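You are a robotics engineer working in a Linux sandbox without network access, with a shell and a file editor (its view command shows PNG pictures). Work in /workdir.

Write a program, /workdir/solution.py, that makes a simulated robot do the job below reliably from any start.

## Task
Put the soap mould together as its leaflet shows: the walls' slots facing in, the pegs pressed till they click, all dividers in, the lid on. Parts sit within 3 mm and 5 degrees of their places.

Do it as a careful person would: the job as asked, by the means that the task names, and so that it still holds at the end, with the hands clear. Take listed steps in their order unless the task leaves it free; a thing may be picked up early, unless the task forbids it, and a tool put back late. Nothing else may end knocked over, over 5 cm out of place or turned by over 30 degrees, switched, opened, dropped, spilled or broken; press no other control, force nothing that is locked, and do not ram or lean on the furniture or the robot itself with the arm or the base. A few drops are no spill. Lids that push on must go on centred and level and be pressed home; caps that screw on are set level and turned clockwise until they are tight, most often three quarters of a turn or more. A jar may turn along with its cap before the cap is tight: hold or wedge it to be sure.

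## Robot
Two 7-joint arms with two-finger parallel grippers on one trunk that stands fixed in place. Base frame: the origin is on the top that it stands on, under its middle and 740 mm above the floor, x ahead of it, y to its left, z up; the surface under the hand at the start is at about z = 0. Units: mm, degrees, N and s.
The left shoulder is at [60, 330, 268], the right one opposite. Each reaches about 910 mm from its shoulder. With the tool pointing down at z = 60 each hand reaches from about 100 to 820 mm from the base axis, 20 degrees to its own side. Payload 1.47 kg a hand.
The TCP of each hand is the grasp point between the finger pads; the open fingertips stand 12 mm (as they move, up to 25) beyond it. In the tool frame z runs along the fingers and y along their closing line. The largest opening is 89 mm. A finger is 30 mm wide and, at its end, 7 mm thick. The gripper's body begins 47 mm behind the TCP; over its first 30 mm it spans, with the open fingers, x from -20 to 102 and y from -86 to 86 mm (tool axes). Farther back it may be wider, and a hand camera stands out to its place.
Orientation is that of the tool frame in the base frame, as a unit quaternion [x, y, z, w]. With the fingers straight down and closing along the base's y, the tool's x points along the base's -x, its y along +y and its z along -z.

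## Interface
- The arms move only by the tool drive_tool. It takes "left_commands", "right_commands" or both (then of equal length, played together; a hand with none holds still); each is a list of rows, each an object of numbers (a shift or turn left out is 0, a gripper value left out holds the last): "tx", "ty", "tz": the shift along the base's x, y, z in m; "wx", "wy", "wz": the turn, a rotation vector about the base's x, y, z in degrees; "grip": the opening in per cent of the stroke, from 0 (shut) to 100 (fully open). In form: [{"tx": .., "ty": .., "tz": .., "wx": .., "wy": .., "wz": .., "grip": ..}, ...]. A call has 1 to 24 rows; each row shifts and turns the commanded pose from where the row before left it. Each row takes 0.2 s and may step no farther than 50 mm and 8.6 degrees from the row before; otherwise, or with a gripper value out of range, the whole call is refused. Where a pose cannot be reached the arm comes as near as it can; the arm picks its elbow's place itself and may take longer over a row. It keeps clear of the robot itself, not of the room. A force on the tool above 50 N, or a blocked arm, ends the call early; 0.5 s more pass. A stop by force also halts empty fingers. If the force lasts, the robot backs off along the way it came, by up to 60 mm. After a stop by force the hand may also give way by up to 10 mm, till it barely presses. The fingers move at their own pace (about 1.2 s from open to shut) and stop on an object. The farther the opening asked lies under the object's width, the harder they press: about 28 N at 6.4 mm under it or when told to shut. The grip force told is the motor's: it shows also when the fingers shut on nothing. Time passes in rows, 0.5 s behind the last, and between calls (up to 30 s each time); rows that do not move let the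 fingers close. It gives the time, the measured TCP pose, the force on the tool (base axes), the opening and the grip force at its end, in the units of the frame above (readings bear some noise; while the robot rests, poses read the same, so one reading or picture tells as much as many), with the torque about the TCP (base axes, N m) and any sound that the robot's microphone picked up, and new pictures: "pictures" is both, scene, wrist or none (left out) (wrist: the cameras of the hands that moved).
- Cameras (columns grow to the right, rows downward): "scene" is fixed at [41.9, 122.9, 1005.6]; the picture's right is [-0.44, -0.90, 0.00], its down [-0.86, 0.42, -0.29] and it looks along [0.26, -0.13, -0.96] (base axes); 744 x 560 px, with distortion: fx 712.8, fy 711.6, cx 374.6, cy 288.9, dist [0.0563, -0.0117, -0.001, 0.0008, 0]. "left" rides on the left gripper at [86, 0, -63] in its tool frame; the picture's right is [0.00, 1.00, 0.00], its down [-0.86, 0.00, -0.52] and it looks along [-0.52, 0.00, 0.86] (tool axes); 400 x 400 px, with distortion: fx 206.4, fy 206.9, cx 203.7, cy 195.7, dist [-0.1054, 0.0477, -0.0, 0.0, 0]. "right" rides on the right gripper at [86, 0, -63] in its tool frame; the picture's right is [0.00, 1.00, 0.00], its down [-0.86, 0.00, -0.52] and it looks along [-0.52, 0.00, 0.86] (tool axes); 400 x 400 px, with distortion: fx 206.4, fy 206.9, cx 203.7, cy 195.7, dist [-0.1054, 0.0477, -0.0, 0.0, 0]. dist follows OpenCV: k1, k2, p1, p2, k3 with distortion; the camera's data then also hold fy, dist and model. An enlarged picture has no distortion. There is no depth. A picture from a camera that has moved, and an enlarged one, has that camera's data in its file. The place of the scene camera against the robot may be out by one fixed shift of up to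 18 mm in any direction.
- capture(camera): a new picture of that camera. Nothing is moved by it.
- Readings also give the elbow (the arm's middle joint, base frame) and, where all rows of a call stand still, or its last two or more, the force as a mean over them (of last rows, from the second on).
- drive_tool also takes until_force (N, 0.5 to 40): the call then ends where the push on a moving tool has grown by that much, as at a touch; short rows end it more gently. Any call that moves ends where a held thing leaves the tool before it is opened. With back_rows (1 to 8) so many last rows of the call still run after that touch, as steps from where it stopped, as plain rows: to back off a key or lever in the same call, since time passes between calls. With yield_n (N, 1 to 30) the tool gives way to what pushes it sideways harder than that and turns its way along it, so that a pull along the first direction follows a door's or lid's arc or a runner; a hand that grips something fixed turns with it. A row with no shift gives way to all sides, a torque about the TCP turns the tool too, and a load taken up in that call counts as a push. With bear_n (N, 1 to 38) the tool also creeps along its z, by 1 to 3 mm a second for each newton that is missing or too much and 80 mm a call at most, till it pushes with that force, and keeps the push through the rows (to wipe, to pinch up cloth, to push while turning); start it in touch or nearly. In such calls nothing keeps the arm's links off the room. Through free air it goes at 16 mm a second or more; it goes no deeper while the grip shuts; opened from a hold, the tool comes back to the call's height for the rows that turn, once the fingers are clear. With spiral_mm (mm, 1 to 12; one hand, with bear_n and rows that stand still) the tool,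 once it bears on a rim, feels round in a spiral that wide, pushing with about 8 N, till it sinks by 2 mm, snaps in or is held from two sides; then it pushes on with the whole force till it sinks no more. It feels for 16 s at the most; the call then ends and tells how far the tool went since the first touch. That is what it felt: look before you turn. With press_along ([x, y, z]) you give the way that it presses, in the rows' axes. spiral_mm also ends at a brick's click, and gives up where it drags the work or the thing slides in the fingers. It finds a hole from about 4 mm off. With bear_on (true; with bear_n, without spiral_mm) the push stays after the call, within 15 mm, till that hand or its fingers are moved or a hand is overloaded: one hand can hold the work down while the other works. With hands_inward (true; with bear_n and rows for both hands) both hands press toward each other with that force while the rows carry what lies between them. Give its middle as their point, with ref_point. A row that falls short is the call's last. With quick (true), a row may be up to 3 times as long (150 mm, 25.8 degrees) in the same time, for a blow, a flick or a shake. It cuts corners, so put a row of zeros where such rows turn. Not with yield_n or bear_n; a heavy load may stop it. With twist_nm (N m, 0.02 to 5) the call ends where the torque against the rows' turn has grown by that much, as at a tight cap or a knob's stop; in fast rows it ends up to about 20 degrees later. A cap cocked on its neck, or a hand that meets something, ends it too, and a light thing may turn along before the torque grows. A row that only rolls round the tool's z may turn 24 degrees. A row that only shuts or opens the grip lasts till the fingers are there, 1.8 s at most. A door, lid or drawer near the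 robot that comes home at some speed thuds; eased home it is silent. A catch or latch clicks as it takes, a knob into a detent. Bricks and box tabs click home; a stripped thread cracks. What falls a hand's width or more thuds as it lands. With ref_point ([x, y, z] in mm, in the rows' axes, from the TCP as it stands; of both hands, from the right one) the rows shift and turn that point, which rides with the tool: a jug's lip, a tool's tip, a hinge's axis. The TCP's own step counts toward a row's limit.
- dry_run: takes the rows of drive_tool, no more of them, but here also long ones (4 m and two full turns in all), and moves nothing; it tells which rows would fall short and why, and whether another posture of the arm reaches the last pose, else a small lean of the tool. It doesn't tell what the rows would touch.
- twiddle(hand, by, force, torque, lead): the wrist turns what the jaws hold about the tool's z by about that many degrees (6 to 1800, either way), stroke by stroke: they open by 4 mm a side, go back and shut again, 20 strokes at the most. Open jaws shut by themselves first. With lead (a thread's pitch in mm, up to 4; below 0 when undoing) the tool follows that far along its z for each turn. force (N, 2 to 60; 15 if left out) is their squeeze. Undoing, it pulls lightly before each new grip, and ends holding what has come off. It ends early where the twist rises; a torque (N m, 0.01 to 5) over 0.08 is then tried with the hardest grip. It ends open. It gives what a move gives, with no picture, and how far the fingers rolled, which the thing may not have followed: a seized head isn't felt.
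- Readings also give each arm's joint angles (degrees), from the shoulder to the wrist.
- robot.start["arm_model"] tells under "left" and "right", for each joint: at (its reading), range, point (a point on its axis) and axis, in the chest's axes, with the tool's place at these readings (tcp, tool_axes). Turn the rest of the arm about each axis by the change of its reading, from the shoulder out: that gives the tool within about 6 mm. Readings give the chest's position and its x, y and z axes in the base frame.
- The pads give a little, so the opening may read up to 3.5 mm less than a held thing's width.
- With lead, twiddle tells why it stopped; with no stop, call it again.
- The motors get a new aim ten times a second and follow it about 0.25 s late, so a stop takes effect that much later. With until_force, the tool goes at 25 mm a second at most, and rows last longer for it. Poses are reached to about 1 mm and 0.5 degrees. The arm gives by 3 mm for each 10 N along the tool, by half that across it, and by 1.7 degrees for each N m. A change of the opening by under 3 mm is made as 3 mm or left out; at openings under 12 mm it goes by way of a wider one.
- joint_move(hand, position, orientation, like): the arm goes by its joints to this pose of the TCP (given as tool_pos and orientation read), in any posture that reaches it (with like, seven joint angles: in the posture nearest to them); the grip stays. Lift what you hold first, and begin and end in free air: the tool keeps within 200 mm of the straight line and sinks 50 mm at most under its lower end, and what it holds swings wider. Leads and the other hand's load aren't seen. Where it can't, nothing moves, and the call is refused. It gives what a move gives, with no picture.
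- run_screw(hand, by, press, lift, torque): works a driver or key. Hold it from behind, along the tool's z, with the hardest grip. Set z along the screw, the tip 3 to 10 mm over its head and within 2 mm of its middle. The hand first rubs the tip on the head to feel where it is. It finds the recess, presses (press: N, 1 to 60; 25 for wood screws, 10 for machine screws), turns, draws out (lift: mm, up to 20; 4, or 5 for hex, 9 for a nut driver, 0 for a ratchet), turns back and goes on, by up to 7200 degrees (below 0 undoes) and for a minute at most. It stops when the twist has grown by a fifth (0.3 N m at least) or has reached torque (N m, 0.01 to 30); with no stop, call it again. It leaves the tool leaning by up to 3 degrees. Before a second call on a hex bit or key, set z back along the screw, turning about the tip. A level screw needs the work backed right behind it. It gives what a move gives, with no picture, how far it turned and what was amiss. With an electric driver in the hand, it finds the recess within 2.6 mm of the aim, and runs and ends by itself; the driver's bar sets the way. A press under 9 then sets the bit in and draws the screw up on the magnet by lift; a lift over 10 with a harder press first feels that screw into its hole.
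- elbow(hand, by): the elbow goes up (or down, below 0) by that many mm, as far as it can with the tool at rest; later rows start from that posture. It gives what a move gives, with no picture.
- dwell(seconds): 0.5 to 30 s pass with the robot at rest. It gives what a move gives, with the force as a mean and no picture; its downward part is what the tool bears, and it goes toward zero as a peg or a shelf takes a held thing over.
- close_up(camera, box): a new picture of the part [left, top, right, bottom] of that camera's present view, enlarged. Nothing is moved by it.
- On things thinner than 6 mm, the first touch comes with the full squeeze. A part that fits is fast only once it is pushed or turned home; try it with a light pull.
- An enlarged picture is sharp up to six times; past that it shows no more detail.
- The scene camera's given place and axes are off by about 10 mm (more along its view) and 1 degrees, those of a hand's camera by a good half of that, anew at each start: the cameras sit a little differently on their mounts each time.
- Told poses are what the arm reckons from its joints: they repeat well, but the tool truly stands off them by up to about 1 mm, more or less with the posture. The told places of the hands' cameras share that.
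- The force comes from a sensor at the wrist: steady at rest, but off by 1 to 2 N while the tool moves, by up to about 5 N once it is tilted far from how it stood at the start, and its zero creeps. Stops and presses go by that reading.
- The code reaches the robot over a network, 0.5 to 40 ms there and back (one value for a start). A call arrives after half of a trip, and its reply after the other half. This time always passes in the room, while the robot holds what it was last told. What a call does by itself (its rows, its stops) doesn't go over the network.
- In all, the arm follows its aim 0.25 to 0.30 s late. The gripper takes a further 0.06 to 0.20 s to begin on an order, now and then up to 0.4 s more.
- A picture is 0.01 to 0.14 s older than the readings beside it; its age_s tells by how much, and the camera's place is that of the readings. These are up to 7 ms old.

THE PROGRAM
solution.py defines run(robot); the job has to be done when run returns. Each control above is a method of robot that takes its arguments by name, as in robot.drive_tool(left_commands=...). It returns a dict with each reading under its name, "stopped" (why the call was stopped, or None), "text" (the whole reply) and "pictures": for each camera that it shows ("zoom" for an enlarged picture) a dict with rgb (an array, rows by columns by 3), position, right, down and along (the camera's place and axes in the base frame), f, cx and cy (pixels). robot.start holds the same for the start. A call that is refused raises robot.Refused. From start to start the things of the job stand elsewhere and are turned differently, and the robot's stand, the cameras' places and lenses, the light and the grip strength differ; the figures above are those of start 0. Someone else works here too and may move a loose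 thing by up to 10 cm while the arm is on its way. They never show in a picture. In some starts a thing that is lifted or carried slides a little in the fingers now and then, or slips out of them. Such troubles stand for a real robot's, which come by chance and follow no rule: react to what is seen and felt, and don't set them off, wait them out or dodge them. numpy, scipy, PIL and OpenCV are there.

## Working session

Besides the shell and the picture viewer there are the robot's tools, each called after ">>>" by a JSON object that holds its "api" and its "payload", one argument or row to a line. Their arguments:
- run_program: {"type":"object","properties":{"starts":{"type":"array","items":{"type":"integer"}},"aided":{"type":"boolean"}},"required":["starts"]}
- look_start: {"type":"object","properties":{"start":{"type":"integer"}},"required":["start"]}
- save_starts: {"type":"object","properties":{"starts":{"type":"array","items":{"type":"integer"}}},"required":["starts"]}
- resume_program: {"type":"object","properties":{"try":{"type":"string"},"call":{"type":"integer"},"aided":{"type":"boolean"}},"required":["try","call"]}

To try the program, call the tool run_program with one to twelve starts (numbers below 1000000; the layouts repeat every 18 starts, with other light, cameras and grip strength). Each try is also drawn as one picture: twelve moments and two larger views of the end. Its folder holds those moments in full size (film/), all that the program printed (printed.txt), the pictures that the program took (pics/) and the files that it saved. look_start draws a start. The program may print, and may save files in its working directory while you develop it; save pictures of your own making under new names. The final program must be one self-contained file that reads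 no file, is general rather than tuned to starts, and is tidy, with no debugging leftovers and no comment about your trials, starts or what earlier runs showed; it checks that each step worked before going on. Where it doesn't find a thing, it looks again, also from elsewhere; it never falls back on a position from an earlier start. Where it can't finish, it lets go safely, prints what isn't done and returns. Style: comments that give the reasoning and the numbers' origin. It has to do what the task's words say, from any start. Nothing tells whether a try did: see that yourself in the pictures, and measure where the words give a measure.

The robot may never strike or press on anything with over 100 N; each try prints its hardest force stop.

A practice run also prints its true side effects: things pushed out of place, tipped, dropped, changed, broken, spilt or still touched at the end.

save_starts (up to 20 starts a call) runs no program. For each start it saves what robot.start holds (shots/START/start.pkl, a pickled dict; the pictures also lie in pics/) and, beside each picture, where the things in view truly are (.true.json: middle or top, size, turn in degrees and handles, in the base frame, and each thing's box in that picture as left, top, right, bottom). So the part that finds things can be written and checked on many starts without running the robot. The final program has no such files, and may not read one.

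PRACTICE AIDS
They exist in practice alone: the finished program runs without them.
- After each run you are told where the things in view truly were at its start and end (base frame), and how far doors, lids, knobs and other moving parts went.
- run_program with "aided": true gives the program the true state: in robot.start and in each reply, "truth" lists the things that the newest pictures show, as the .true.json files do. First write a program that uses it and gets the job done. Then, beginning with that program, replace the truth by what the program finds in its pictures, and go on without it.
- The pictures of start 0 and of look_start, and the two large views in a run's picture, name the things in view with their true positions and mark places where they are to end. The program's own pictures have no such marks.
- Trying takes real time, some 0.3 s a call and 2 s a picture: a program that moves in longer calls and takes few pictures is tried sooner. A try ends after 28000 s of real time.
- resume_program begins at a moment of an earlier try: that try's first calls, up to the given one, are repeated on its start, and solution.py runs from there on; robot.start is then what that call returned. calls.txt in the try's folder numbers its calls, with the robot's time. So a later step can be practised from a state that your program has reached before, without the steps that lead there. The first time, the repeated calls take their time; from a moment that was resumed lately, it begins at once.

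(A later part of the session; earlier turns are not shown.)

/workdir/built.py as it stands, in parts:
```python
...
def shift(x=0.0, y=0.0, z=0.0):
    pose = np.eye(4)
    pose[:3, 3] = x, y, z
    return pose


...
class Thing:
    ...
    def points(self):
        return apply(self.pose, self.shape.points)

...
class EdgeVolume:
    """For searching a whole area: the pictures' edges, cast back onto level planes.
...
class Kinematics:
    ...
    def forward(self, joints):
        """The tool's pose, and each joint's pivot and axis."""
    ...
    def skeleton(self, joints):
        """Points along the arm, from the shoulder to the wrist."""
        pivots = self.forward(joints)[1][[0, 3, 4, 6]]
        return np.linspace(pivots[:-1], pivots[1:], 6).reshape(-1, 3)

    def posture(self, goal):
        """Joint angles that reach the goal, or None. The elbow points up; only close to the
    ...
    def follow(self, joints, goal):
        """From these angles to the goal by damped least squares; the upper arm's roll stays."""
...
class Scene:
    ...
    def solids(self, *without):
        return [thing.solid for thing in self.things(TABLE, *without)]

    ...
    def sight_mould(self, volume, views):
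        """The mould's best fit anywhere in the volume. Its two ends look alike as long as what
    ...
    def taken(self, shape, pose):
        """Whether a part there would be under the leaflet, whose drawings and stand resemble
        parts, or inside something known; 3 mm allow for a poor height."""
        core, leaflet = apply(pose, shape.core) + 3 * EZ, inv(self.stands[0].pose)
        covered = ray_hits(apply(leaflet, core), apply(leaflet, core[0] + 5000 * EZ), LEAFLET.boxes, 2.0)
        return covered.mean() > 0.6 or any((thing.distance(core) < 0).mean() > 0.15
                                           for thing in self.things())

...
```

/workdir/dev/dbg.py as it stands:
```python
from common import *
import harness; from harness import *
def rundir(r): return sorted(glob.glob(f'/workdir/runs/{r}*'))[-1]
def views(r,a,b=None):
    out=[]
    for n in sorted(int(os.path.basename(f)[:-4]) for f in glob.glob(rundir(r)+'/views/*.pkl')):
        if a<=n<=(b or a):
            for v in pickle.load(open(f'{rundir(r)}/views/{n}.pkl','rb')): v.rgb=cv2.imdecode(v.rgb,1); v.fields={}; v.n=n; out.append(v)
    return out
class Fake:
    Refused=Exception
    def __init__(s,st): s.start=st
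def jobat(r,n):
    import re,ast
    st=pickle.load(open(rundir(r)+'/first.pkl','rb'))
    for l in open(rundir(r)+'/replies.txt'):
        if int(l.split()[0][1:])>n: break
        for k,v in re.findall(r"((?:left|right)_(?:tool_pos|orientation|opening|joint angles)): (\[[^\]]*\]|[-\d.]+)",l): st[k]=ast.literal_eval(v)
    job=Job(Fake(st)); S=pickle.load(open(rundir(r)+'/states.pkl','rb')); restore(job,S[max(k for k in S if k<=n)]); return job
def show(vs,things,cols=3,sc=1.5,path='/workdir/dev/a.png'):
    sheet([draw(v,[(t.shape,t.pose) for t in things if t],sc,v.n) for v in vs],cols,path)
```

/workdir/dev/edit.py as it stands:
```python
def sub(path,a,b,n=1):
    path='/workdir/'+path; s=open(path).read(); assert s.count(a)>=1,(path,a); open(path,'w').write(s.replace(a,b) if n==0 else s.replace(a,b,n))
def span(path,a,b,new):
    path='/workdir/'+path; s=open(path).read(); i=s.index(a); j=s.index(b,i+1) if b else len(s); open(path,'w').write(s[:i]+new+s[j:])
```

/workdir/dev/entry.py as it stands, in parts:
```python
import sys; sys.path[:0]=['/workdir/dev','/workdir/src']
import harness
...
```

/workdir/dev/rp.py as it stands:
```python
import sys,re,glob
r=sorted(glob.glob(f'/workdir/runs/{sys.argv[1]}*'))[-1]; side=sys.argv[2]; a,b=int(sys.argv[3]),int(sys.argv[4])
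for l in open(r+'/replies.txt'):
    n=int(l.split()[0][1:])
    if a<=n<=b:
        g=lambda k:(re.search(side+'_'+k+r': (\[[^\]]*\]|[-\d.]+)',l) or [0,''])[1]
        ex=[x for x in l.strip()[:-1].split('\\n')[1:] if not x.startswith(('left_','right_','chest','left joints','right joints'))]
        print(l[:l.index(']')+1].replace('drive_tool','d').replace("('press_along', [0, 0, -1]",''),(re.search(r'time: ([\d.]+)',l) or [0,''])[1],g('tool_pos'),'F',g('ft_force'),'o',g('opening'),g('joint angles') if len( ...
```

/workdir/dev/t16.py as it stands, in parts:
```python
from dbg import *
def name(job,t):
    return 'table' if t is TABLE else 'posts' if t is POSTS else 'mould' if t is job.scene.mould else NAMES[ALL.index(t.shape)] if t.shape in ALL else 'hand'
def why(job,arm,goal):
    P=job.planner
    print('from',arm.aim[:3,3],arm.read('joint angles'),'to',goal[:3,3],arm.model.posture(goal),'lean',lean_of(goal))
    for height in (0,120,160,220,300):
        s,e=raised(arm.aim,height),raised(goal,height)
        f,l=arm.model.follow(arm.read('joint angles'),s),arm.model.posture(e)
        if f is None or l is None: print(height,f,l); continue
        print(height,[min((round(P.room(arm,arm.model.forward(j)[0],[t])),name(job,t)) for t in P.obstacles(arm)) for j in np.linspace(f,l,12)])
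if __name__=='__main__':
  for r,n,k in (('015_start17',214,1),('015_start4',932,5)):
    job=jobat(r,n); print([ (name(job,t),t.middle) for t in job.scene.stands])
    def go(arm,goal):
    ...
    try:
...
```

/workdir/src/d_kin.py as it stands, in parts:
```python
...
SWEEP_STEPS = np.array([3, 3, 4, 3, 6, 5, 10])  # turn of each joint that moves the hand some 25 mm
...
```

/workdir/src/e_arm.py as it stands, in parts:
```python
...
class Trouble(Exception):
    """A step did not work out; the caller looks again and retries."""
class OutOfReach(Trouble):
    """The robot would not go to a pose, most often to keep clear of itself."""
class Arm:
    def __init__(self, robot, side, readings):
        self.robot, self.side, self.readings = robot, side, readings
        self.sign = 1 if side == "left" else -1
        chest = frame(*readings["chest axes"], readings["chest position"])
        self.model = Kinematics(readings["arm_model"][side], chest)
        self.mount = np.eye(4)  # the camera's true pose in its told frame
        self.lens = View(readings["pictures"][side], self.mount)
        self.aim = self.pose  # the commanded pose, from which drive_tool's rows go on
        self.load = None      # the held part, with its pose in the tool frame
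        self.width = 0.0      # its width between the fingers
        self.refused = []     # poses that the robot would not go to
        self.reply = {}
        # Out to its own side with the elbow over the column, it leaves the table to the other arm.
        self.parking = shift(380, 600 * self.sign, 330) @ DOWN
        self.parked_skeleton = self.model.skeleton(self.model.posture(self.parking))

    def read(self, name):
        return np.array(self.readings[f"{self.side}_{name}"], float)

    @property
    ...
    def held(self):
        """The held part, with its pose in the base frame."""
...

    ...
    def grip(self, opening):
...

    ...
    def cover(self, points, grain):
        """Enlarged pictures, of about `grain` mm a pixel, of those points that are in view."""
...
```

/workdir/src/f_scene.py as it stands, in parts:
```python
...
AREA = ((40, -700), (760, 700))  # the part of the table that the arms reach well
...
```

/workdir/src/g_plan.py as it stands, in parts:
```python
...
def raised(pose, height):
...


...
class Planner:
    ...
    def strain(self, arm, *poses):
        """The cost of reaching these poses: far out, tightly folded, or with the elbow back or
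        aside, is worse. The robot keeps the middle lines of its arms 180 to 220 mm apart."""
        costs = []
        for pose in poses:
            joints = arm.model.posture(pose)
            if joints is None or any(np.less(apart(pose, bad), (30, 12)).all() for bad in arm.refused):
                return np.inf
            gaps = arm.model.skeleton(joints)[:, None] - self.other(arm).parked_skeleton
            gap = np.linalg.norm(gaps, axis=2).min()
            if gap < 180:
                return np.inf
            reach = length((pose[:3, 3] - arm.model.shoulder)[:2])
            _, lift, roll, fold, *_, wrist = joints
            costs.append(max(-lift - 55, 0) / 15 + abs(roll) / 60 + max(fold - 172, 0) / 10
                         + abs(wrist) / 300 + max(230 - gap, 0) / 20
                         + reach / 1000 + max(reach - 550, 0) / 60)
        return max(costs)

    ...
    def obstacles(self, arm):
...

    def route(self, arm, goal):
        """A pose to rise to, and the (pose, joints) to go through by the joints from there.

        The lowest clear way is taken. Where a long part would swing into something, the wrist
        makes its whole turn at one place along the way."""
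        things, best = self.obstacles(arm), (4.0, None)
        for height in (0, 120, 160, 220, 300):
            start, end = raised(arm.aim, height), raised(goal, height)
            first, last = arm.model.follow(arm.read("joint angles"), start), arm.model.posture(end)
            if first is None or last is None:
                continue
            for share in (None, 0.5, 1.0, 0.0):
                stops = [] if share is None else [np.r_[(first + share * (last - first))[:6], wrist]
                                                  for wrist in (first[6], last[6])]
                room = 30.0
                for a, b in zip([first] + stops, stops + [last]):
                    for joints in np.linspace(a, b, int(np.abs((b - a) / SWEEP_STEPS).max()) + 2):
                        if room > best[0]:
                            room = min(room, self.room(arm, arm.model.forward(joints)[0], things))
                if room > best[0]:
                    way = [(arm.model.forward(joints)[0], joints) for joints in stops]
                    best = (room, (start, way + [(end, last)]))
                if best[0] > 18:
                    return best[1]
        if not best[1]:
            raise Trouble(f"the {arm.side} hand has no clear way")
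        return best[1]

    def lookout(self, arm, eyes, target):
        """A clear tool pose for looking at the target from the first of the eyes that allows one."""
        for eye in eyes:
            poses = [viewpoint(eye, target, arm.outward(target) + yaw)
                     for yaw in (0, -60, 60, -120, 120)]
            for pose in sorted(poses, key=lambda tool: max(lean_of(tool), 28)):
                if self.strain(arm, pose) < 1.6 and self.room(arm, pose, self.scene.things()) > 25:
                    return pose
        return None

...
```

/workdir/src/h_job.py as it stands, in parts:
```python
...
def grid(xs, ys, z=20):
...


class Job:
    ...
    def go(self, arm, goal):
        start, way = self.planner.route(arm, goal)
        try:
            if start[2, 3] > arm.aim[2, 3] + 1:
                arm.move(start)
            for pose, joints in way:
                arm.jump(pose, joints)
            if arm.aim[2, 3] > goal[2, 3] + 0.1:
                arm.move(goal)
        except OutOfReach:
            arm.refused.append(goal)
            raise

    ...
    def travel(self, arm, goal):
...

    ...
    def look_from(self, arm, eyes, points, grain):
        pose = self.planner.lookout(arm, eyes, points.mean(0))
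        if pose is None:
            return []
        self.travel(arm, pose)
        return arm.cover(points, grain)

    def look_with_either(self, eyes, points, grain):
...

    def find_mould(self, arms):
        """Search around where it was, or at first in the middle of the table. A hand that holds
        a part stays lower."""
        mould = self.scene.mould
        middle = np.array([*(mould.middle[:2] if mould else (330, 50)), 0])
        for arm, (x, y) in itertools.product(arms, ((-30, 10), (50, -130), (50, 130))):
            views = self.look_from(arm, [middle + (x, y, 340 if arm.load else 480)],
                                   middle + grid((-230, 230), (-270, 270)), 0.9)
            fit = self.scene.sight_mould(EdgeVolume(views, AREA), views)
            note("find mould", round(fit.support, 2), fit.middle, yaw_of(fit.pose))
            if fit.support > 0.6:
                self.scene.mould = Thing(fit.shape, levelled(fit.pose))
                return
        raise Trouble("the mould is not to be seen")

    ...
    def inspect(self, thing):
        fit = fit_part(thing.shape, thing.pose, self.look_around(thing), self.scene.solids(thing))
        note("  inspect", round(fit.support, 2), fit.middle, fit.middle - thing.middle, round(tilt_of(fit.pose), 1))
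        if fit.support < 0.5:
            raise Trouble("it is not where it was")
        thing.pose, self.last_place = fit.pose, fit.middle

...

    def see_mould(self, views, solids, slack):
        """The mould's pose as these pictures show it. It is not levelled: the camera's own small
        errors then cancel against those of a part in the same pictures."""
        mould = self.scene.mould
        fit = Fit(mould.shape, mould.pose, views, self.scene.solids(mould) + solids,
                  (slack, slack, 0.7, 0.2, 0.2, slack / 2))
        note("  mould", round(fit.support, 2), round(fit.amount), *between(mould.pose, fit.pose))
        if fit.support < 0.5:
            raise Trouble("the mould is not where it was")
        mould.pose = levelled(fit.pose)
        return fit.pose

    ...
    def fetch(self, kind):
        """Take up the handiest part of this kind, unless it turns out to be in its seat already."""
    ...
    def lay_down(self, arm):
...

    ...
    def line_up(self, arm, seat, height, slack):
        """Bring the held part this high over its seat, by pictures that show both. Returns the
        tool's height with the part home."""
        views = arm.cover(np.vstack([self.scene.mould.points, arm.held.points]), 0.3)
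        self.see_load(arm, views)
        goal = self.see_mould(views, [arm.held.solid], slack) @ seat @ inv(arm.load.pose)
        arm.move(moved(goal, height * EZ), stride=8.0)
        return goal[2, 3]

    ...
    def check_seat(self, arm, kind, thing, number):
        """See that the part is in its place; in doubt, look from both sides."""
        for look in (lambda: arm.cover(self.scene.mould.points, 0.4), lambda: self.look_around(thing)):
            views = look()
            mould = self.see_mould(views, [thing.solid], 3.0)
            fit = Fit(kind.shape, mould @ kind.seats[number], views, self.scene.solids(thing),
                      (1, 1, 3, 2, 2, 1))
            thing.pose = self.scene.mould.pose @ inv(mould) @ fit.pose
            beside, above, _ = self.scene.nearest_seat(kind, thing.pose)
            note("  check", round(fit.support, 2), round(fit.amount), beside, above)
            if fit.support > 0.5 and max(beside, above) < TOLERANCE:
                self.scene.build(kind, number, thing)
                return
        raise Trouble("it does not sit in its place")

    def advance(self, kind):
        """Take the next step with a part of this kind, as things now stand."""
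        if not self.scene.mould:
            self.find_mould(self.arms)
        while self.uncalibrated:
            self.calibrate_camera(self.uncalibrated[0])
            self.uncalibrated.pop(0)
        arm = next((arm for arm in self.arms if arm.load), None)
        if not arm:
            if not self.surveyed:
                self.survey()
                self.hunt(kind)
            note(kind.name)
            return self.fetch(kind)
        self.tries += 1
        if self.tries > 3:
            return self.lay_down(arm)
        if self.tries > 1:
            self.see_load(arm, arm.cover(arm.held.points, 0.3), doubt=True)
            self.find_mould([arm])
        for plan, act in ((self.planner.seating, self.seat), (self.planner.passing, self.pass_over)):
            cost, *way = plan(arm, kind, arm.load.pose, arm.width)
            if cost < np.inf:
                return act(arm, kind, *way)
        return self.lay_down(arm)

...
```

```bash
cd /workdir && python dev/rp.py 015_start5 left 69 79 j; python dev/rp.py 015_start5 left 152 163 j; sed -n '/#156 207s/,/check/p' runs/015_start5/log.txt | cut -c1-150; grep -c "" runs/015_start5/replies.txt; grep "^#77 " runs/015_start5/replies.txt | cut -c1-900
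```

```text
#69 d [] 98.2 [260.9, 319.9, 214.0] F [0.3, 0.1, 0.2] o 26.0 [-7.8, -43.2, -0.8, 153.9, 9.4, 84.0, -29.0] []
#70 joint_move [('hand', 'left')] 101.9 [250.6, 271.2, 118.1] F [0.4, 0.4, 0.0] o 26.0 [16.9, -53.8, -0.1, 176.2, 0.3, 58.0, 124.5] []
#74 dry_run []   F  o   []
#75 d [] 103.0 [250.9, 271.1, 93.6] F [0.0, 0.5, -0.1] o 26.0 [16.7, -49.2, 0.1, 178.7, 0.6, 51.0, 124.2] []
#76 d [('until_force', 3.5)] 104.9 [250.3, 271.2, 59.1] F [0.2, 0.2, 0.2] o 26.0 [3.2, -41.9, 22.8, 180.9, 23.6, 41.5, 110.2] []
#77 d [('until_force', 3.5)] 106.1 [250.1, 271.2, 58.2] F [0.2, 0.3, 0.0] o 26.0 [3.3, -41.5, 22.7, 181.0, 23.5, 41.1, 110.2] []
#78 d [] 107.6 [250.5, 270.7, 123.6] F [0.3, 0.2, 0.0] o 26.0 [1.1, -56.6, 19.1, 175.0, 18.5, 61.8, 110.6] []
#79 d [] 109.4 [250.6, 270.7, 123.5] F [0.1, 0.1, 0.0] o 88.9 [1.0, -56.6, 19.2, 175.0, 18.5, 61.7, 110.6] []
#152 d [] 205.3 [261.1, 320.0, 213.7] F [0.2, 0.1, 0.4] o 25.5 [-7.8, -43.3, -0.8, 154.0, 9.3, 83.9, -28.7] []
#153 joint_move [('hand', 'left')] 206.6 [250.9, 271.1, 118.6] F [0.1, 0.1, 0.4] o 25.5 [17.4, -53.5, -0.2, 176.0, -0.3, 58.1, -54.9] []
#157 dry_run []   F  o   []
#158 d [] 207.6 [250.6, 270.5, 93.4] F [0.1, -0.3, 0.0] o 25.5 [17.6, -49.3, -0.3, 178.8, -0.2, 51.0, -54.7] []
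#159 d [('until_force', 3.5)] 209.6 [250.8, 270.8, 58.9] F [0.1, 0.1, 0.2] o 25.5 [30.0, -41.4, -21.4, 181.0, -21.5, 40.7, -41.9] []
#160 d [('until_force', 3.5)] 210.7 [251.0, 270.7, 53.3] F [0.1, 0.2, 0.3] o 25.5 [32.9, -40.0, -26.5, 181.0, -26.7, 39.3, -38.8] []
#163 d [] 212.2 [251.0, 270.7, 53.3] F [0.2, 0.1, 0.2] o 12.0 [32.8, -40.0, -26.4, 181.0, -26.7, 39.3, -38.9] []
#156 207s   hover 0.81 [ 0.16 -0.11  0.07] [ 0.01 -0.08  0.1 ]
#160 211s   down [ 0.55  0.22 -0.07] [ 0.03  0.02 -0.15] False
#162 211s   hover 0.77 [ 0.16 -0.08  0.19] [ 0.09 -0.1  -0.03]
#163 212s   grip 12.0 12 [0.2 0.1 0.2] 28.6
#167 215s   load 0.72 0.72 140 [-0.28 -0.49 -0.09] [-0.09 -0.14 -0.02]
#174 217s   load 0.7 0.7 153 [-0.57  0.62 -0.51] [-0.03  0.09 -0.11]
#174 217s   mould 0.68 721 [-0.24 -0.05  0.26] [0.1  0.06 0.27]
#181 220s   load 0.69 0.69 163 [ 0.3  -0.35  0.32] [-0.02  0.02  0.1 ]
#181 220s   mould 0.7 614 [ 0.15 -0.34  0.01] [ 0.06 -0.03 -0.01]
#183 223s   lower -2.75 [0.2 0.6 1.7] []
#183 223s     step [291.4  45.8  60.2] [0.2 0.6 1.7] []
#184 224s     step [291.3  45.8  60.2] [-1.   3.1  9.8] []
#185 225s     step [291.2  45.9  60.2] [-0.7  1.3 10.8] []
#186 225s   home 0.25 False
#192 228s   mould 0.71 1015 [ 0.16  0.07 -0.08] [ 0.15  0.09 -0.04]
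#192 228s   check 0.76 192 0.38 0.46
422
#77 drive_tool [('until_force', 3.5)] "time: 106.1\nleft_tool_pos: [250.1, 271.2, 58.2]\nleft_orientation: [0.589, 0.808, -0.005, -0.002]\nleft_ft_force: [0.2, 0.3, 0.0]\nleft_wrist_torque: [-0.03, 0.04, -0.01]\nleft_opening: 26.0\nleft_gripper_force: 0.0\nleft_joint angles: [3.3, -41.5, 22.7, 181.0, 23.5, 41.1, 110.2]\nleft_elbow: [-99.0, 318.8, 519.0]\nright_tool_pos: [380.0, -600.1, 329.9]\nright_orientation: [1.0, 0.001, 0.002, 0.0]\nright_ft_force: [0.3, -0.2, 0.0]\nright_wrist_torque: [0.02, 0.05, 0.01]\nright_opening: 88.9\nright_gripper_force: 0.1\nright_joint angles: [-39.0, -11.9, -1.1, 112.9, -0.1, 78.8, -40.2]\nright_elbow: [52.0, -325.1, 565.9]\nleft joints allow a turn about the tool's z of: [290.0, 0.0]\nchest position: [0.2, 0.1, 267.9]\nchest axes: [[1.0, 0.0, 0.0], [0.0, 1.0, 0.0], [0.0, 0.0, 1.0]]"
```

```bash
cd /workdir && python - <<'EOF'
import sys; sys.path.insert(0,'/workdir/dev')
from edit import *
span('src/g_plan.py','    def route(self, arm, goal):','    def lookout(','''    def route(self, arm, goal):
        """A pose to rise to, and the (pose, joints) to go through by the joints from there.

        The lowest clear way is taken. Where the hand or a long part would swing into something,
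        the wrist makes its whole turn at one place along the way, or else at a hub off the way."""
        things, best = self.obstacles(arm), (4.0, None)
        for detour, height in itertools.product((False, True), (0, 120, 160, 220, 300, 380)):
            start, end = raised(arm.aim, height), raised(goal, height)
            first, last = arm.model.follow(arm.read("joint angles"), start), arm.model.posture(end)
            if first is None or last is None:
                continue
            for place in arm.hubs if detour else (None, (first + last) / 2, last, first):
                stops = [] if place is None else [np.r_[place[:6], ends[6]] for ends in (first, last)]
                room = 30.0
                for a, b in zip([first] + stops, stops + [last]):
                    for joints in np.linspace(a, b, int(np.abs((b - a) / SWEEP_STEPS).max()) + 2):
                        if room > best[0]:
                            room = min(room, self.room(arm, arm.model.forward(joints)[0], things))
                if room > best[0]:
                    way = [(arm.model.forward(joints)[0], joints) for joints in stops]
                    best = (room, (start, way + [(end, last)]))
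                if best[0] > 18:
                    return best[1]
        if not best[1]:
            raise OutOfReach(f"the {arm.side} hand has no clear way")
        return best[1]

''')
sub('src/g_plan.py','''            _, lift, roll, fold, *_, wrist = joints
            costs.append(max(-lift - 55, 0) / 15 + abs(roll) / 60 + max(fold - 172, 0) / 10
                         + abs(wrist) / 300 + max(230 - gap, 0) / 20
                         + reach / 1000 + max(reach - 550, 0) / 60)''','''            swing, lift, roll, fold, *_, wrist = joints
            costs.append(max(abs(swing) - 85, 0) / 15 + max(-lift - 55, 0) / 15 + abs(roll) / 60
                         + max(fold - 172, 0) / 10 + abs(wrist) / 300 + max(230 - gap, 0) / 20
                         + reach / 1000 + max(reach - 550, 0) / 60)''')
sub('src/g_plan.py','''"""The cost of reaching these poses: far out, tightly folded, or with the elbow back or
        aside, is worse.''','''"""The cost of reaching these poses: far out or round, tightly folded, or with the elbow back
        or aside, is worse.''')
sub('src/e_arm.py','''        self.parked_skeleton = self.model.skeleton(self.model.posture(self.parking))
''','''        self.parked_skeleton = self.model.skeleton(self.model.posture(self.parking))
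        # Postures in the open, between the columns and the leaflet, for going round either.
        self.hubs = [self.model.posture(shift(x, y * self.sign, 260) @ DOWN)
                     for x, y in ((350, 330), (280, 150), (340, 480))]
''')
sub('src/h_job.py','''        start, way = self.planner.route(arm, goal)
        try:
''','''        try:
            start, way = self.planner.route(arm, goal)
''')
sub('src/h_job.py','''        pose = self.planner.lookout(arm, eyes, points.mean(0))
        if pose is None:
            return []
        self.travel(arm, pose)
        return arm.cover(points, grain)
''','''        for _ in range(3):
            pose = self.planner.lookout(arm, eyes, points.mean(0))
            if pose is None:
                break
            with contextlib.suppress(OutOfReach):
                self.travel(arm, pose)
                return arm.cover(points, grain)
        return []
''')
span('src/h_job.py','    def find_mould(self, arms):','            fit = self.scene.sight_mould(EdgeVolume(views, AREA), views)','''    def find_mould(self):
        """Search with a free hand around where it was, or at first in the middle of the table."""
        mould, arms = self.scene.mould, [arm for arm in self.arms if not arm.load]
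        middle = np.array([*(mould.middle[:2] if mould else (330, 50)), 0])
        for arm, (x, y) in itertools.product(arms, ((-30, 10), (50, -130), (50, 130))):
            arm.grip(STROKE)
            views = self.look_from(arm, [middle + (x, y, 480)], middle + grid((-230, 230), (-270, 270)), 0.9)
''')
sub('src/h_job.py','self.find_mould(self.arms)','self.find_mould()')
sub('src/h_job.py','self.find_mould([arm])','self.find_mould()')
sub('src/h_job.py','''        if fit.support < 0.5:
            raise Trouble("the mould is not where it was")''','''        # The lid hides all but the side walls' ends, which hardly show against the table.
        if fit.support < (0.3 if part.shape is LID else 0.5):
            raise Trouble("the mould is not where it was")''')
sub('src/h_job.py','def see_mould(self, views, solids, slack):','def see_mould(self, views, part, slack):')
sub('src/h_job.py','self.scene.solids(mould) + solids,','self.scene.solids(mould, part) + [part.solid],')
sub('src/h_job.py','self.see_mould(views, [arm.held.solid], slack)','self.see_mould(views, arm.held, slack)')
sub('src/h_job.py','self.see_mould(views, [thing.solid], 3.0)','self.see_mould(views, thing, 3.0)')
EOF
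cat > dev/t17.py <<'EOF'
from t16 import *
for r,n,k in (('015_start17',214,1),('015_start4',932,5)):
    job=jobat(r,n)
    def go(arm,goal):
        t=time.time(); s,w=job.planner.route(arm,goal); print(goal[:3,3],s[:3,3],[p[:3,3] for p,j in w],time.time()-t); raise KeyError
    job.go=go; job.park=lambda a:None
    try:
        if k==1: job.fetch(KINDS[k])
        else: job.lay_down(job.arms[1])
    except KeyError: pass
EOF
cd dev && python t17.py; cd ..; for s in 0 5; do grep -v "plan\|  load\|hover\|down\|grip\|  mould\|pass\| in \[\|step" runs/015_start$s/log.txt | cut -c1-130 | grep "lower\|search\|press\|check\|home\|laid" | awk '{$1="";$2="";printf "%s |",$0} /check/{print ""}' | sed 's/\[\]//g; s/  */ /g'; done
```

```text
[ 209.6  -177.22  221.29] [291.05 -32.89 124.99] [array([ 209.6 , -177.22,  221.29])] 0.01130533218383789
[ 586.92 -335.61   92.46] [315.45  62.65 380.  ] [array([ 586.92, -335.61,  380.  ])] 0.1656041145324707
 lower -2.82 [ 0.3 -0.1 1.1] | home -0.32 False | check 0.83 187 0.17 0.23 |
 lower -2.68 [-0.2 0.2 2.2] | home -0.08 False | check 0.8 186 0.37 0.25 |
 lower 18.83 [-0.7 0.1 -0.3] | lower 2.73 [-1.2 0.4 -0.5] | lower -2.77 [-0.5 0.6 -0.2] | home 0.03 False | check 0.76 358 0.67 1.28 |
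 lower -2.59 [-0.3 0.5 0.3] | home -0.19 False | check 0.79 362 0.5 0.19 |
 lower -2.21 [-0.5 0.5 -0.8] | home 6.19 False | press True [ 0.31 -0.04 0.44] [-0.13 -0.09 -0.11] | check 0.87 46 0.68 0.84 |
 lower -3.95 [-0.5 0.4 0.3] | home 6.05 False | press True [-1.54 -1.04 0.54] [ 0.07 -0.25 -0.18] | check 0.87 45 0.51 1.62 |
 lower -1.54 [-0.1 -0.2 1.2] | home 7.26 False | press True [-1.12 0.83 0.24] [0.02 0.11 0.11] | check 0.86 45 0.52 2.48 |
 laid [200. -99.24 7.61] [ 0.04 0.82 -1.07] [-0.13 0.13 -0.03] | lower -0.19 [ 0.4 -0.3 0.8] | home 7.21 False | press True [-0.11 0.59 -0.16] [-0. 0. 0.17] | check 0.86 45 0.95 0.87 |
 lower 32.17 [ 0.2 -0.3 0.7] | lower -1.53 [ 0.3 -0.5 1.4] | home 0.07 False | check 0.9 259 0.73 0.16 |
 lower -2.79 [-0.1 -0.2 1.4] | home -0.39 False | check 0.93 93 0.28 0.37 |
 lower -3.11 [ 0.5 -0.3 1. ] | home -0.51 False | check 0.94 93 0.28 0.26 |
 lower -2.99 [-0.3 0.6 4.1] | home -0.39 False | check 0.94 94 0.4 0.39 |
 lower -3.39 [-0.4 0.4 -0.5] | home -1.29 False | check 0.62 353 0.74 0.6 |
 lower -2.75 [0.2 0.6 1.7] | home 0.25 False | check 0.76 192 0.38 0.46 |
 lower -2.42 [0.1 0.4 0.9] | home 0.08 False | check 0.73 196 0.61 0.03 |
 lower 3.9 [ 0.2 0. -0.8] | lower -2.9 [-0.1 0.2 0.6] | home -0.5 False | check 0.76 270 0.86 0.14 |
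 lower 20.37 [-0.1 0. -0.9] | lower -2.03 [ 0.2 -0.3 -0.1] | home 0.17 False | check 0.8 327 0.59 0.26 |
 lower -1.56 [0.2 0.4 0.6] | home 5.94 False | press True [ 0.48 -0.35 0.54] [ 0. 0. -0.09] | check 0.86 44 0.53 1.6 |
 lower -1.93 [0.2 0.4 0.4] | home 6.97 False | press True [ 0.01 -0.34 0.14] [ 0.14 -0.09 0.08] | check 0.82 44 0.61 1.16 |
 lower -1.93 [0.2 0.6 0.5] | home 1.87 True | check 0.85 44 0.54 2.29 |
 laid [ 160.49 -160.04 9.45] [ 0.54 -0.14 0.77] [0.19 0.24 0.15] | lower -1.28 [0.2 0.1 0.5] | home 6.72 False | press True [-0.13 -0.2 0.14] [ 0.11 0.02 -0.07] | check 0.88 46 0.67 1.0 |
 lower -2.15 [-0.2 0.5 0.5] | home 0.35 False | check 0.88 431 0.23 0.36 |
 lower 0.19 [0.2 0.6 0.6] | lower -0.26 [0.2 0.5 0.4] | home 2.34 False | check 0.93 114 0.34 0.01 |
 lower -1.37 [0.2 0.1 0.3] | home 1.13 False | check 0.93 119 0.23 0.16 |
 lower 33.56 [-0.1 0.2 0. ] | lower -1.54 [-0.1 0.3 1.6] | home 1.46 False | check 0.91 160 0.54 0.02 |
 lower -3.29 [ 0.1 0. -1.2] | home -1.19 False | check 0.65 319 0.73 1.78 |
```

```bash
cd /workdir && grep -B24 -A3 "home 2.34" runs/015_start5/log.txt | cut -c1-130; grep -B12 -A3 "home 1.87 True" runs/015_start5/log.txt | cut -c1-130; grep -B14 "press True \[-1.54" runs/015_start0/log.txt | cut -c1-130
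```

```text
#683 703s short divider
#683 703s   plan 0.9
#687 710s   inspect 0.82 [383.6  313.37  24.49] [-0.26 -0.22 -0.75] 0.0
#687 710s   plan 0.9
#687 710s   pick left lean 0 18.0 [21.    0.   38.55]
#690 712s   hover 0.94 [0.15 0.32 0.05] [-0.08  0.22  0.01]
#694 716s   down [ 0.08 -0.02 -0.49] [-0.1  -0.21  0.06] False
#696 716s   hover 0.91 [-0.07 -0.11  0.12] [-0.02  0.02  0.16]
#697 718s   grip 3.9 4 [0.  0.4 0. ] 25.5
#701 720s   load 0.87 0.86 137 [ 0.34 -0.25 -0.53] [-0.16  0.11 -0.12]
#708 722s   load 0.81 0.82 112 [ 0.04 -0.45 -1.  ] [ 0.04  0.01 -0.14]
#708 722s   mould 0.7 1594 [ 0.14 -0.2  -0.27] [0.01 0.03 0.07]
#715 724s   load 0.78 0.79 97 [ 0.39  0.53 -0.31] [-0.14 -0.1   0.17]
#715 724s   mould 0.67 1563 [ 0.04 -0.17 -0.59] [ 0.02 -0.02 -0.04]
#717 730s   lower 0.19 [0.2 0.6 0.6] []
#717 730s     step [267.   -5.6  62.1] [0.2 0.6 0.6] []
#718 731s     step [267.   -5.5  62. ] [0.1 0.2 5.1] []
#719 732s     step [267.3  -5.6  62. ] [-1.  -0.5  9.3] []
#727 734s   load 0.78 0.79 132 [-0.41 -0.08 -0.04] [-0.18 -0.1  -0.11]
#727 734s   mould 0.69 1349 [-0.01  0.2  -0.18] [0.01 0.   0.  ]
#729 736s   lower -0.26 [0.2 0.5 0.4] []
#729 736s     step [266.9  -5.8  62. ] [0.2 0.5 0.4] []
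#730 737s     step [267.2  -6.   62. ] [ 0.5 -0.3  5.4] []
#731 738s     step [267.4  -6.   62. ] [-2.   0.9 10.4] []
#732 739s   home 2.34 False
#738 741s   mould 0.69 1697 [-0.11  0.01 -0.7 ] [0.11 0.07 0.03]
#738 741s   check 0.93 114 0.34 0.01
#738 741s short divider
#512 548s   mould 0.68 1051 [-0.56 -0.09 -0.72] [-0.16  0.   -0.14]
#519 550s   load 0.78 0.8 112 [ 0.25 -0.59  0.15] [ 0.05 -0.01 -0.  ]
#519 550s   mould 0.64 912 [-0.07  0.1  -0.68] [-0.03  0.18  0.07]
#521 554s   lower -1.93 [0.2 0.6 0.5] []
#521 554s     step [431.4  19.6  79.4] [0.2 0.6 0.5] []
#522 555s     step [431.4  19.5  78.2] [0.4 0.9 2.8] []
#523 556s     step [430.9  19.8  74.6] [ 1.6 -0.3  2.8] []
#524 557s     step [430.9  19.8  72.8] [ 1.1 -1.1  5.9] []
#525 557s     step [431.2  19.9  71.8] [ 0.4 -0.4  8.5] []
#526 558s     step [431.1  19.8  70.3] [ 0.4 -0.4  8. ] []
#527 559s     step [431.1  19.8  68.2] [ 0.4 -0.4  8.1] []
#528 560s     step [431.1  19.9  67.3] [ 1.3 -1.1  8. ] ['heard: snap']
#529 560s   home 1.87 True
#535 563s   mould 0.64 939 [ 0.19  0.07 -0.81] [-0.07  0.11 -0.03]
#535 563s   check 0.85 44 0.54 2.29
#535 563s peg
#368 336s   mould 0.73 1121 [ 0.    0.41 -0.15] [ 0.17  0.01 -0.15]
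#370 339s   lower -3.95 [-0.5  0.4  0.3] []
#370 339s     step [454.8 -13.2  74.2] [-0.5  0.4  0.3] []
#371 341s     step [454.3 -13.7  71.3] [0.4 2.5 2. ] []
#372 342s     step [454.  -13.   68.9] [0.2 2.  4.6] []
#373 342s     step [454.  -13.   68.6] [-0.8  1.1  8.9] []
#374 343s     step [454.1 -13.2  68.2] [-1.2  0.7 10.2] []
#375 344s   home 6.05 False
#380 351s     step [453.7 -11.2  85.9] [-0.9  0.3  0.6] []
#381 351s     step [453.6 -11.6  85.7] [-1.1  0.4  5.1] []
#382 352s     step [453.  -11.6  85. ] [-0.9  0.6  8.6] []
#383 353s     step [453.4 -11.   84.2] [-1.2  0.8 12.7] []
#384 354s     step [453.4 -10.5  83.2] [-1.5  0.3 17. ] []
#385 354s     step [452.  -11.6  77.9] [-0.1  1.2 13.3] ['heard: snap']
#386 355s   press True [-1.54 -1.04  0.54] [ 0.07 -0.25 -0.18]
```

>>> {"api": "run_program", "payload": {
  "starts": [17,16,14,10,11,8],
  "aided": true
}}

```text
start 17: the program ran to its end; ended at 890 s after 899 calls; force stops 0; side effects: none; picture: runs/016_start17/film.png
truly, at the start (base frame, mm): soap mould base middle [301.0, 59.0, 12.0], turned -95.0 degrees; pale side wall middle [260.0, 335.0, 32.0], turned -90.0 degrees; long divider middle [308.0, 335.0, 25.0], turned -90.0 degrees; short divider middle [350.0, 335.0, 25.0], turned -90.0 degrees; short divider middle [392.0, 335.0, 25.0], turned -90.0 degrees; short divider middle [434.0, 335.0, 25.0], turned -90.0 degrees; dark end wall middle [208.0, -200.0, 32.0], turned -90.0 degrees; dark end wall middle [347.0, -140.0, 32.0], turned 14.0 degrees; mould lid middle [463.0, -312.0, 26.0], turned 20.0 degrees; red locking peg middle [200.0, -318.0, 38.0], turned -90.0 degrees; red locking peg middle [256.0, -269.0, 17.0], turned -80.0 degrees; red locking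 peg middle [252.0, -352.0, 11.0], turned -109.0 degrees; red locking peg middle [173.0, -384.0, 8.0], turned 61.0 degrees; divider rack middle [320.0, 335.0, 10.0], turned -90.0 degrees; soap mould leaflet middle [580.0, 50.0, 133.0], turned -90.0 degrees; mould parts board middle [325.0, -230.0, 18.0], turned -90.0 degrees
truly, at the end (base frame, mm): soap mould base middle [301.0, 60.0, 12.0], turned -95.0 degrees; pale side wall middle [244.0, 64.0, 39.0], turned -95.0 degrees; pale side wall middle [359.0, 55.0, 39.0], turned 85.0 degrees; long divider middle [302.0, 60.0, 40.0], turned 85.0 degrees; short divider middle [306.0, 104.0, 40.0], turned 175.0 degrees; short divider middle [299.0, 16.0, 40.0], turned 176.0 degrees; short divider middle [302.0, 60.0, 40.0], turned 175.0 degrees; dark end wall middle [310.0, 167.0, 39.0], turned 176.0 degrees; dark end wall middle [293.0, -47.0, 39.0], turned -4.0 degrees; mould lid middle [302.0, 60.0, 73.0], turned 86.0 degrees; red locking peg middle [266.0, -52.0, 29.0], turned 171.0 degrees; red locking peg middle [318.0, -56.0, 29.0], turned 92.0 degrees; divider rack middle [320.0, 335.0, 10.0], turned -90.0 degrees
end wall: the right hand did not get through: stopped in row 3 (right hand): the held thing left the tool; the commanded pose is now the measured one
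real 1948 cpu 164 MB 439

start 16: the program ran to its end; ended at 775 s after 868 calls; force stops 0; side effects: none; picture: runs/016_start16/film.png
truly, at the start (base frame, mm): soap mould base middle [302.0, 55.0, 12.0], turned -156.0 degrees; pale side wall middle [227.0, 465.0, 32.0], turned -110.0 degrees; pale side wall middle [293.0, 208.0, 23.0], turned 177.0 degrees; long divider middle [350.0, 374.0, 25.0], turned -77.0 degrees; short divider middle [390.0, 383.0, 25.0], turned -77.0 degrees; short divider middle [431.0, 393.0, 25.0], turned -77.0 degrees; short divider middle [472.0, 403.0, 25.0], turned -77.0 degrees; dark end wall middle [258.0, -200.0, 32.0], turned -90.0 degrees; dark end wall middle [401.0, -170.0, 32.0], turned 13.0 degrees; mould lid middle [480.0, -354.0, 25.0], turned 82.0 degrees; red locking peg middle [215.0, -341.0, 8.0], turned -55.0 degrees; red locking peg middle [291.0, -318.0, 38.0], turned -90.0 degrees; red locking peg middle [262.0, -360.0, 8.0], turned -122.0 degrees; red locking peg middle [312.0, -252.0, 17.0], turned -66.0 degrees; mould parts board middle [375.0, -230.0, 18.0], turned -90.0 degrees; divider rack middle [361.0, 376.0, 10.0], turned -77.0 degrees
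truly, at the end (base frame, mm): soap mould base middle [302.0, 55.0, 12.0], turned -156.0 degrees; pale side wall middle [324.0, 1.0, 39.0], turned 24.0 degrees; pale side wall middle [278.0, 108.0, 39.0], turned -156.0 degrees; long divider middle [301.0, 55.0, 40.0], turned 24.0 degrees; short divider middle [341.0, 73.0, 40.0], turned -66.0 degrees; short divider middle [261.0, 37.0, 40.0], turned -66.0 degrees; short divider middle [301.0, 55.0, 40.0], turned -66.0 degrees; dark end wall middle [203.0, 12.0, 39.0], turned -66.0 degrees; dark end wall middle [400.0, 98.0, 39.0], turned 114.0 degrees; mould lid middle [301.0, 55.0, 73.0], turned -157.0 degrees; red locking peg middle [207.0, -15.0, 29.0], turned 107.0 degrees; red locking peg middle [186.0, 33.0, 29.0], turned -126.0 degrees; divider rack middle [360.0, 376.0, 10.0], turned -77.0 degrees
peg: it is not where it was
real 1815 cpu 117 MB 418

start 14: the program ran to its end; ended at 743 s after 592 calls; force stops 0; side effects: none; picture: runs/016_start14/film.png
truly, at the start (base frame, mm): soap mould base middle [271.0, 41.0, 12.0], turned 2.0 degrees; pale side wall middle [159.0, 311.0, 6.0], turned -89.0 degrees; pale side wall middle [257.0, 320.0, 32.0], turned -89.0 degrees; long divider middle [305.0, 321.0, 25.0], turned -89.0 degrees; short divider middle [347.0, 321.0, 25.0], turned -89.0 degrees; short divider middle [389.0, 322.0, 25.0], turned -89.0 degrees; short divider middle [431.0, 323.0, 25.0], turned -89.0 degrees; dark end wall middle [208.0, -200.0, 32.0], turned -90.0 degrees; dark end wall middle [280.0, -200.0, 32.0], turned -90.0 degrees; mould lid middle [464.0, -312.0, 26.0], turned 179.0 degrees; red locking peg middle [200.0, -318.0, 38.0], turned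 -90.0 degrees; red locking peg middle [458.0, -207.0, 17.0], turned -92.0 degrees; red locking peg middle [236.0, -386.0, 8.0], turned 74.0 degrees; red locking peg middle [194.0, -356.0, 8.0], turned -76.0 degrees; mould parts board middle [325.0, -230.0, 18.0], turned -90.0 degrees; soap mould leaflet middle [580.0, 50.0, 133.0], turned -90.0 degrees
truly, at the end (base frame, mm): soap mould base middle [271.0, 41.0, 12.0], turned 3.0 degrees; pale side wall middle [159.0, 311.0, 6.0], turned -89.0 degrees; pale side wall middle [268.0, 99.0, 39.0], turned -177.0 degrees; long divider middle [305.0, 321.0, 25.0], turned -89.0 degrees; short divider middle [347.0, 321.0, 25.0], turned -89.0 degrees; short divider middle [389.0, 322.0, 25.0], turned -89.0 degrees; short divider middle [431.0, 323.0, 25.0], turned -89.0 degrees; dark end wall middle [208.0, -200.0, 32.0], turned -90.0 degrees; dark end wall middle [280.0, -200.0, 32.0], turned -90.0 degrees; mould lid middle [464.0, -312.0, 26.0], turned 179.0 degrees; red locking peg middle [200.0, -318.0, 38.0], turned -90.0 degrees; red locking peg middle [458.0, -207.0, 17.0], turned -92.0 degrees; red locking peg middle [236.0, -386.0, 8.0], turned 74.0 degrees; red locking peg middle [194.0, -356.0, 8.0], turned -76.0 degrees; divider rack middle [317.0, 321.0, 10.0], turned -89.0 degrees
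side wall: the fingers have no room to take it
side wall: the fingers have no room to take it
side wall: the fingers have no room to take it
side wall: the fingers have no room to take it
side wall: the fingers have no room to take it
side wall: the fingers have no room to take it
side wall: the fingers have no room to take it
side wall: the fingers have no room to take it
side wall: the fingers have no room to take it
side wall: the fingers have no room to take it
side wall: the fingers have no room to take it
Not done, still to go in: 1 x side wall, 2 x end wall, 4 x peg, 1 x long divider, 3 x short divider, 1 x lid
real 1368 cpu 320 MB 451

start 10: the program ran to its end; ended at 742 s after 646 calls; force stops 0; side effects: none; picture: runs/016_start10/film.png
truly, at the start (base frame, mm): soap mould base middle [289.0, 149.0, 12.0], turned 151.0 degrees; pale side wall middle [239.0, 476.0, 32.0], turned -97.0 degrees; pale side wall middle [289.0, 470.0, 32.0], turned -97.0 degrees; long divider middle [337.0, 464.0, 25.0], turned -97.0 degrees; short divider middle [378.0, 458.0, 25.0], turned -97.0 degrees; short divider middle [420.0, 453.0, 25.0], turned -97.0 degrees; short divider middle [462.0, 448.0, 25.0], turned -97.0 degrees; dark end wall middle [259.0, -100.0, 32.0], turned -90.0 degrees; dark end wall middle [331.0, -100.0, 32.0], turned -90.0 degrees; mould lid middle [487.0, -224.0, 26.0], turned 121.0 degrees; red locking peg middle [199.0, -203.0, 8.0], turned -8.0 degrees; red locking peg middle [220.0, -301.0, 8.0], turned -114.0 degrees; red locking peg middle [309.0, -258.0, 8.0], turned -92.0 degrees; red locking peg middle [358.0, -253.0, 11.0], turned -52.0 degrees; soap mould leaflet middle [630.0, 150.0, 133.0], turned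 -90.0 degrees; divider rack middle [348.0, 462.0, 10.0], turned -97.0 degrees
truly, at the end (base frame, mm): soap mould base middle [289.0, 149.0, 12.0], turned 151.0 degrees; pale side wall middle [260.0, 98.0, 39.0], turned -29.0 degrees; pale side wall middle [317.0, 200.0, 39.0], turned 151.0 degrees; long divider middle [336.0, 464.0, 25.0], turned -97.0 degrees; short divider middle [378.0, 458.0, 25.0], turned -97.0 degrees; short divider middle [420.0, 453.0, 25.0], turned -97.0 degrees; short divider middle [461.0, 448.0, 25.0], turned -97.0 degrees; dark end wall middle [383.0, 97.0, 39.0], turned 61.0 degrees; dark end wall middle [194.0, 200.0, 39.0], turned -119.0 degrees; mould lid middle [487.0, -224.0, 26.0], turned 121.0 degrees; red locking peg middle [380.0, -420.0, 25.0], turned 145.0 degrees; red locking peg middle [402.0, 115.0, 29.0], turned 15.0 degrees; red locking peg middle [376.0, 70.0, 29.0], turned -111.0 degrees; red locking peg middle [358.0, -253.0, 11.0], turned -52.0 degrees; divider rack middle [348.0, 462.0, 10.0], turned -97.0 degrees
peg: the right arm cannot get there: it found no way there; nothing moved
peg: the right arm cannot get there: it found no way there; nothing moved
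Not done, still to go in: 2 x peg, 1 x long divider, 3 x short divider, 1 x lid
real 1489 cpu 222 MB 430

start 11: the program ran to its end; ended at 866 s after 910 calls; force stops 0; side effects: none; picture: runs/016_start11/film.png
truly, at the start (base frame, mm): soap mould base middle [324.0, -16.0, 12.0], turned -92.0 degrees; pale side wall middle [292.0, 319.0, 32.0], turned -106.0 degrees; long divider middle [326.0, 333.0, 25.0], turned -106.0 degrees; short divider middle [367.0, 322.0, 25.0], turned -106.0 degrees; short divider middle [407.0, 310.0, 25.0], turned -106.0 degrees; short divider middle [447.0, 299.0, 25.0], turned -106.0 degrees; dark end wall middle [258.0, -250.0, 32.0], turned -90.0 degrees; dark end wall middle [330.0, -250.0, 32.0], turned -90.0 degrees; mould lid middle [457.0, -280.0, 26.0], turned -90.0 degrees; red locking peg middle [250.0, -368.0, 38.0], turned -90.0 degrees; red locking peg middle [291.0, -368.0, 38.0], turned -90.0 degrees; red locking peg middle [236.0, -404.0, 8.0], turned -129.0 degrees; red locking peg middle [278.0, -445.0, 8.0], turned 75.0 degrees; soap mould leaflet middle [630.0, 0.0, 133.0], turned -90.0 degrees; mould parts board middle [375.0, -280.0, 18.0], turned -90.0 degrees; divider rack middle [338.0, 330.0, 10.0], turned -106.0 degrees
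truly, at the end (base frame, mm): soap mould base middle [324.0, -16.0, 12.0], turned -92.0 degrees; pale side wall middle [266.0, -13.0, 39.0], turned -92.0 degrees; pale side wall middle [382.0, -17.0, 39.0], turned 88.0 degrees; long divider middle [324.0, -15.0, 40.0], turned 88.0 degrees; short divider middle [326.0, 29.0, 40.0], turned 178.0 degrees; short divider middle [323.0, -15.0, 40.0], turned 178.0 degrees; short divider middle [322.0, -59.0, 40.0], turned 178.0 degrees; dark end wall middle [320.0, -123.0, 39.0], turned -2.0 degrees; dark end wall middle [328.0, 92.0, 39.0], turned 178.0 degrees; mould lid middle [324.0, -16.0, 73.0], turned -92.0 degrees; red locking peg middle [345.0, -132.0, 29.0], turned 22.0 degrees; red locking peg middle [294.0, -130.0, 29.0], turned 52.0 degrees; divider rack middle [338.0, 330.0, 10.0], turned -106.0 degrees; mould parts board middle [375.0, -280.0, 18.0], turned -90.0 degrees
end wall: it is not where it was
peg: it is not where it was
real 1907 cpu 177 MB 434

start 8: the program ran to its end; ended at 583 s after 541 calls; force stops 0; side effects: none; picture: runs/016_start8/film.png
truly, at the start (base frame, mm): soap mould base middle [289.0, 153.0, 12.0], turned 155.0 degrees; pale side wall middle [263.0, 437.0, 32.0], turned -93.0 degrees; pale side wall middle [316.0, 505.0, 32.0], turned -93.0 degrees; long divider middle [360.0, 432.0, 25.0], turned -93.0 degrees; short divider middle [402.0, 430.0, 25.0], turned -93.0 degrees; short divider middle [444.0, 428.0, 25.0], turned -93.0 degrees; short divider middle [486.0, 426.0, 25.0], turned -93.0 degrees; dark end wall middle [258.0, -100.0, 32.0], turned -90.0 degrees; dark end wall middle [330.0, -100.0, 32.0], turned -90.0 degrees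; mould lid middle [457.0, -130.0, 26.0], turned -90.0 degrees; red locking peg middle [164.0, -247.0, 8.0], turned -46.0 degrees; red locking peg middle [261.0, -272.0, 8.0], turned -103.0 degrees; red locking peg middle [332.0, -218.0, 38.0], turned -90.0 degrees; red locking peg middle [376.0, -254.0, 8.0], turned 10.0 degrees; divider rack middle [372.0, 432.0, 10.0], turned -93.0 degrees; mould parts board middle [375.0, -130.0, 18.0], turned -90.0 degrees
truly, at the end (base frame, mm): soap mould base middle [290.0, 154.0, 12.0], turned 156.0 degrees; pale side wall middle [266.0, 101.0, 39.0], turned -25.0 degrees; pale side wall middle [314.0, 206.0, 39.0], turned 155.0 degrees; long divider middle [360.0, 432.0, 25.0], turned -93.0 degrees; short divider middle [402.0, 430.0, 25.0], turned -93.0 degrees; short divider middle [444.0, 428.0, 25.0], turned -93.0 degrees; short divider middle [486.0, 426.0, 25.0], turned -93.0 degrees; dark end wall middle [388.0, 109.0, 39.0], turned 66.0 degrees; dark end wall middle [192.0, 199.0, 39.0], turned -114.0 degrees; mould lid middle [457.0, -130.0, 26.0], turned -90.0 degrees; red locking peg middle [174.0, 178.0, 29.0], turned -129.0 degrees; red locking peg middle [405.0, 130.0, 29.0], turned 111.0 degrees; red locking peg middle [384.0, 82.0, 29.0], turned -143.0 degrees; red locking peg middle [380.0, -320.0, 8.0], turned 91.0 degrees; divider rack middle [372.0, 432.0, 10.0], turned -93.0 degrees
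Not done, still to go in: 1 x peg, 1 x long divider, 3 x short divider, 1 x lid
real 1131 cpu 131 MB 409
```

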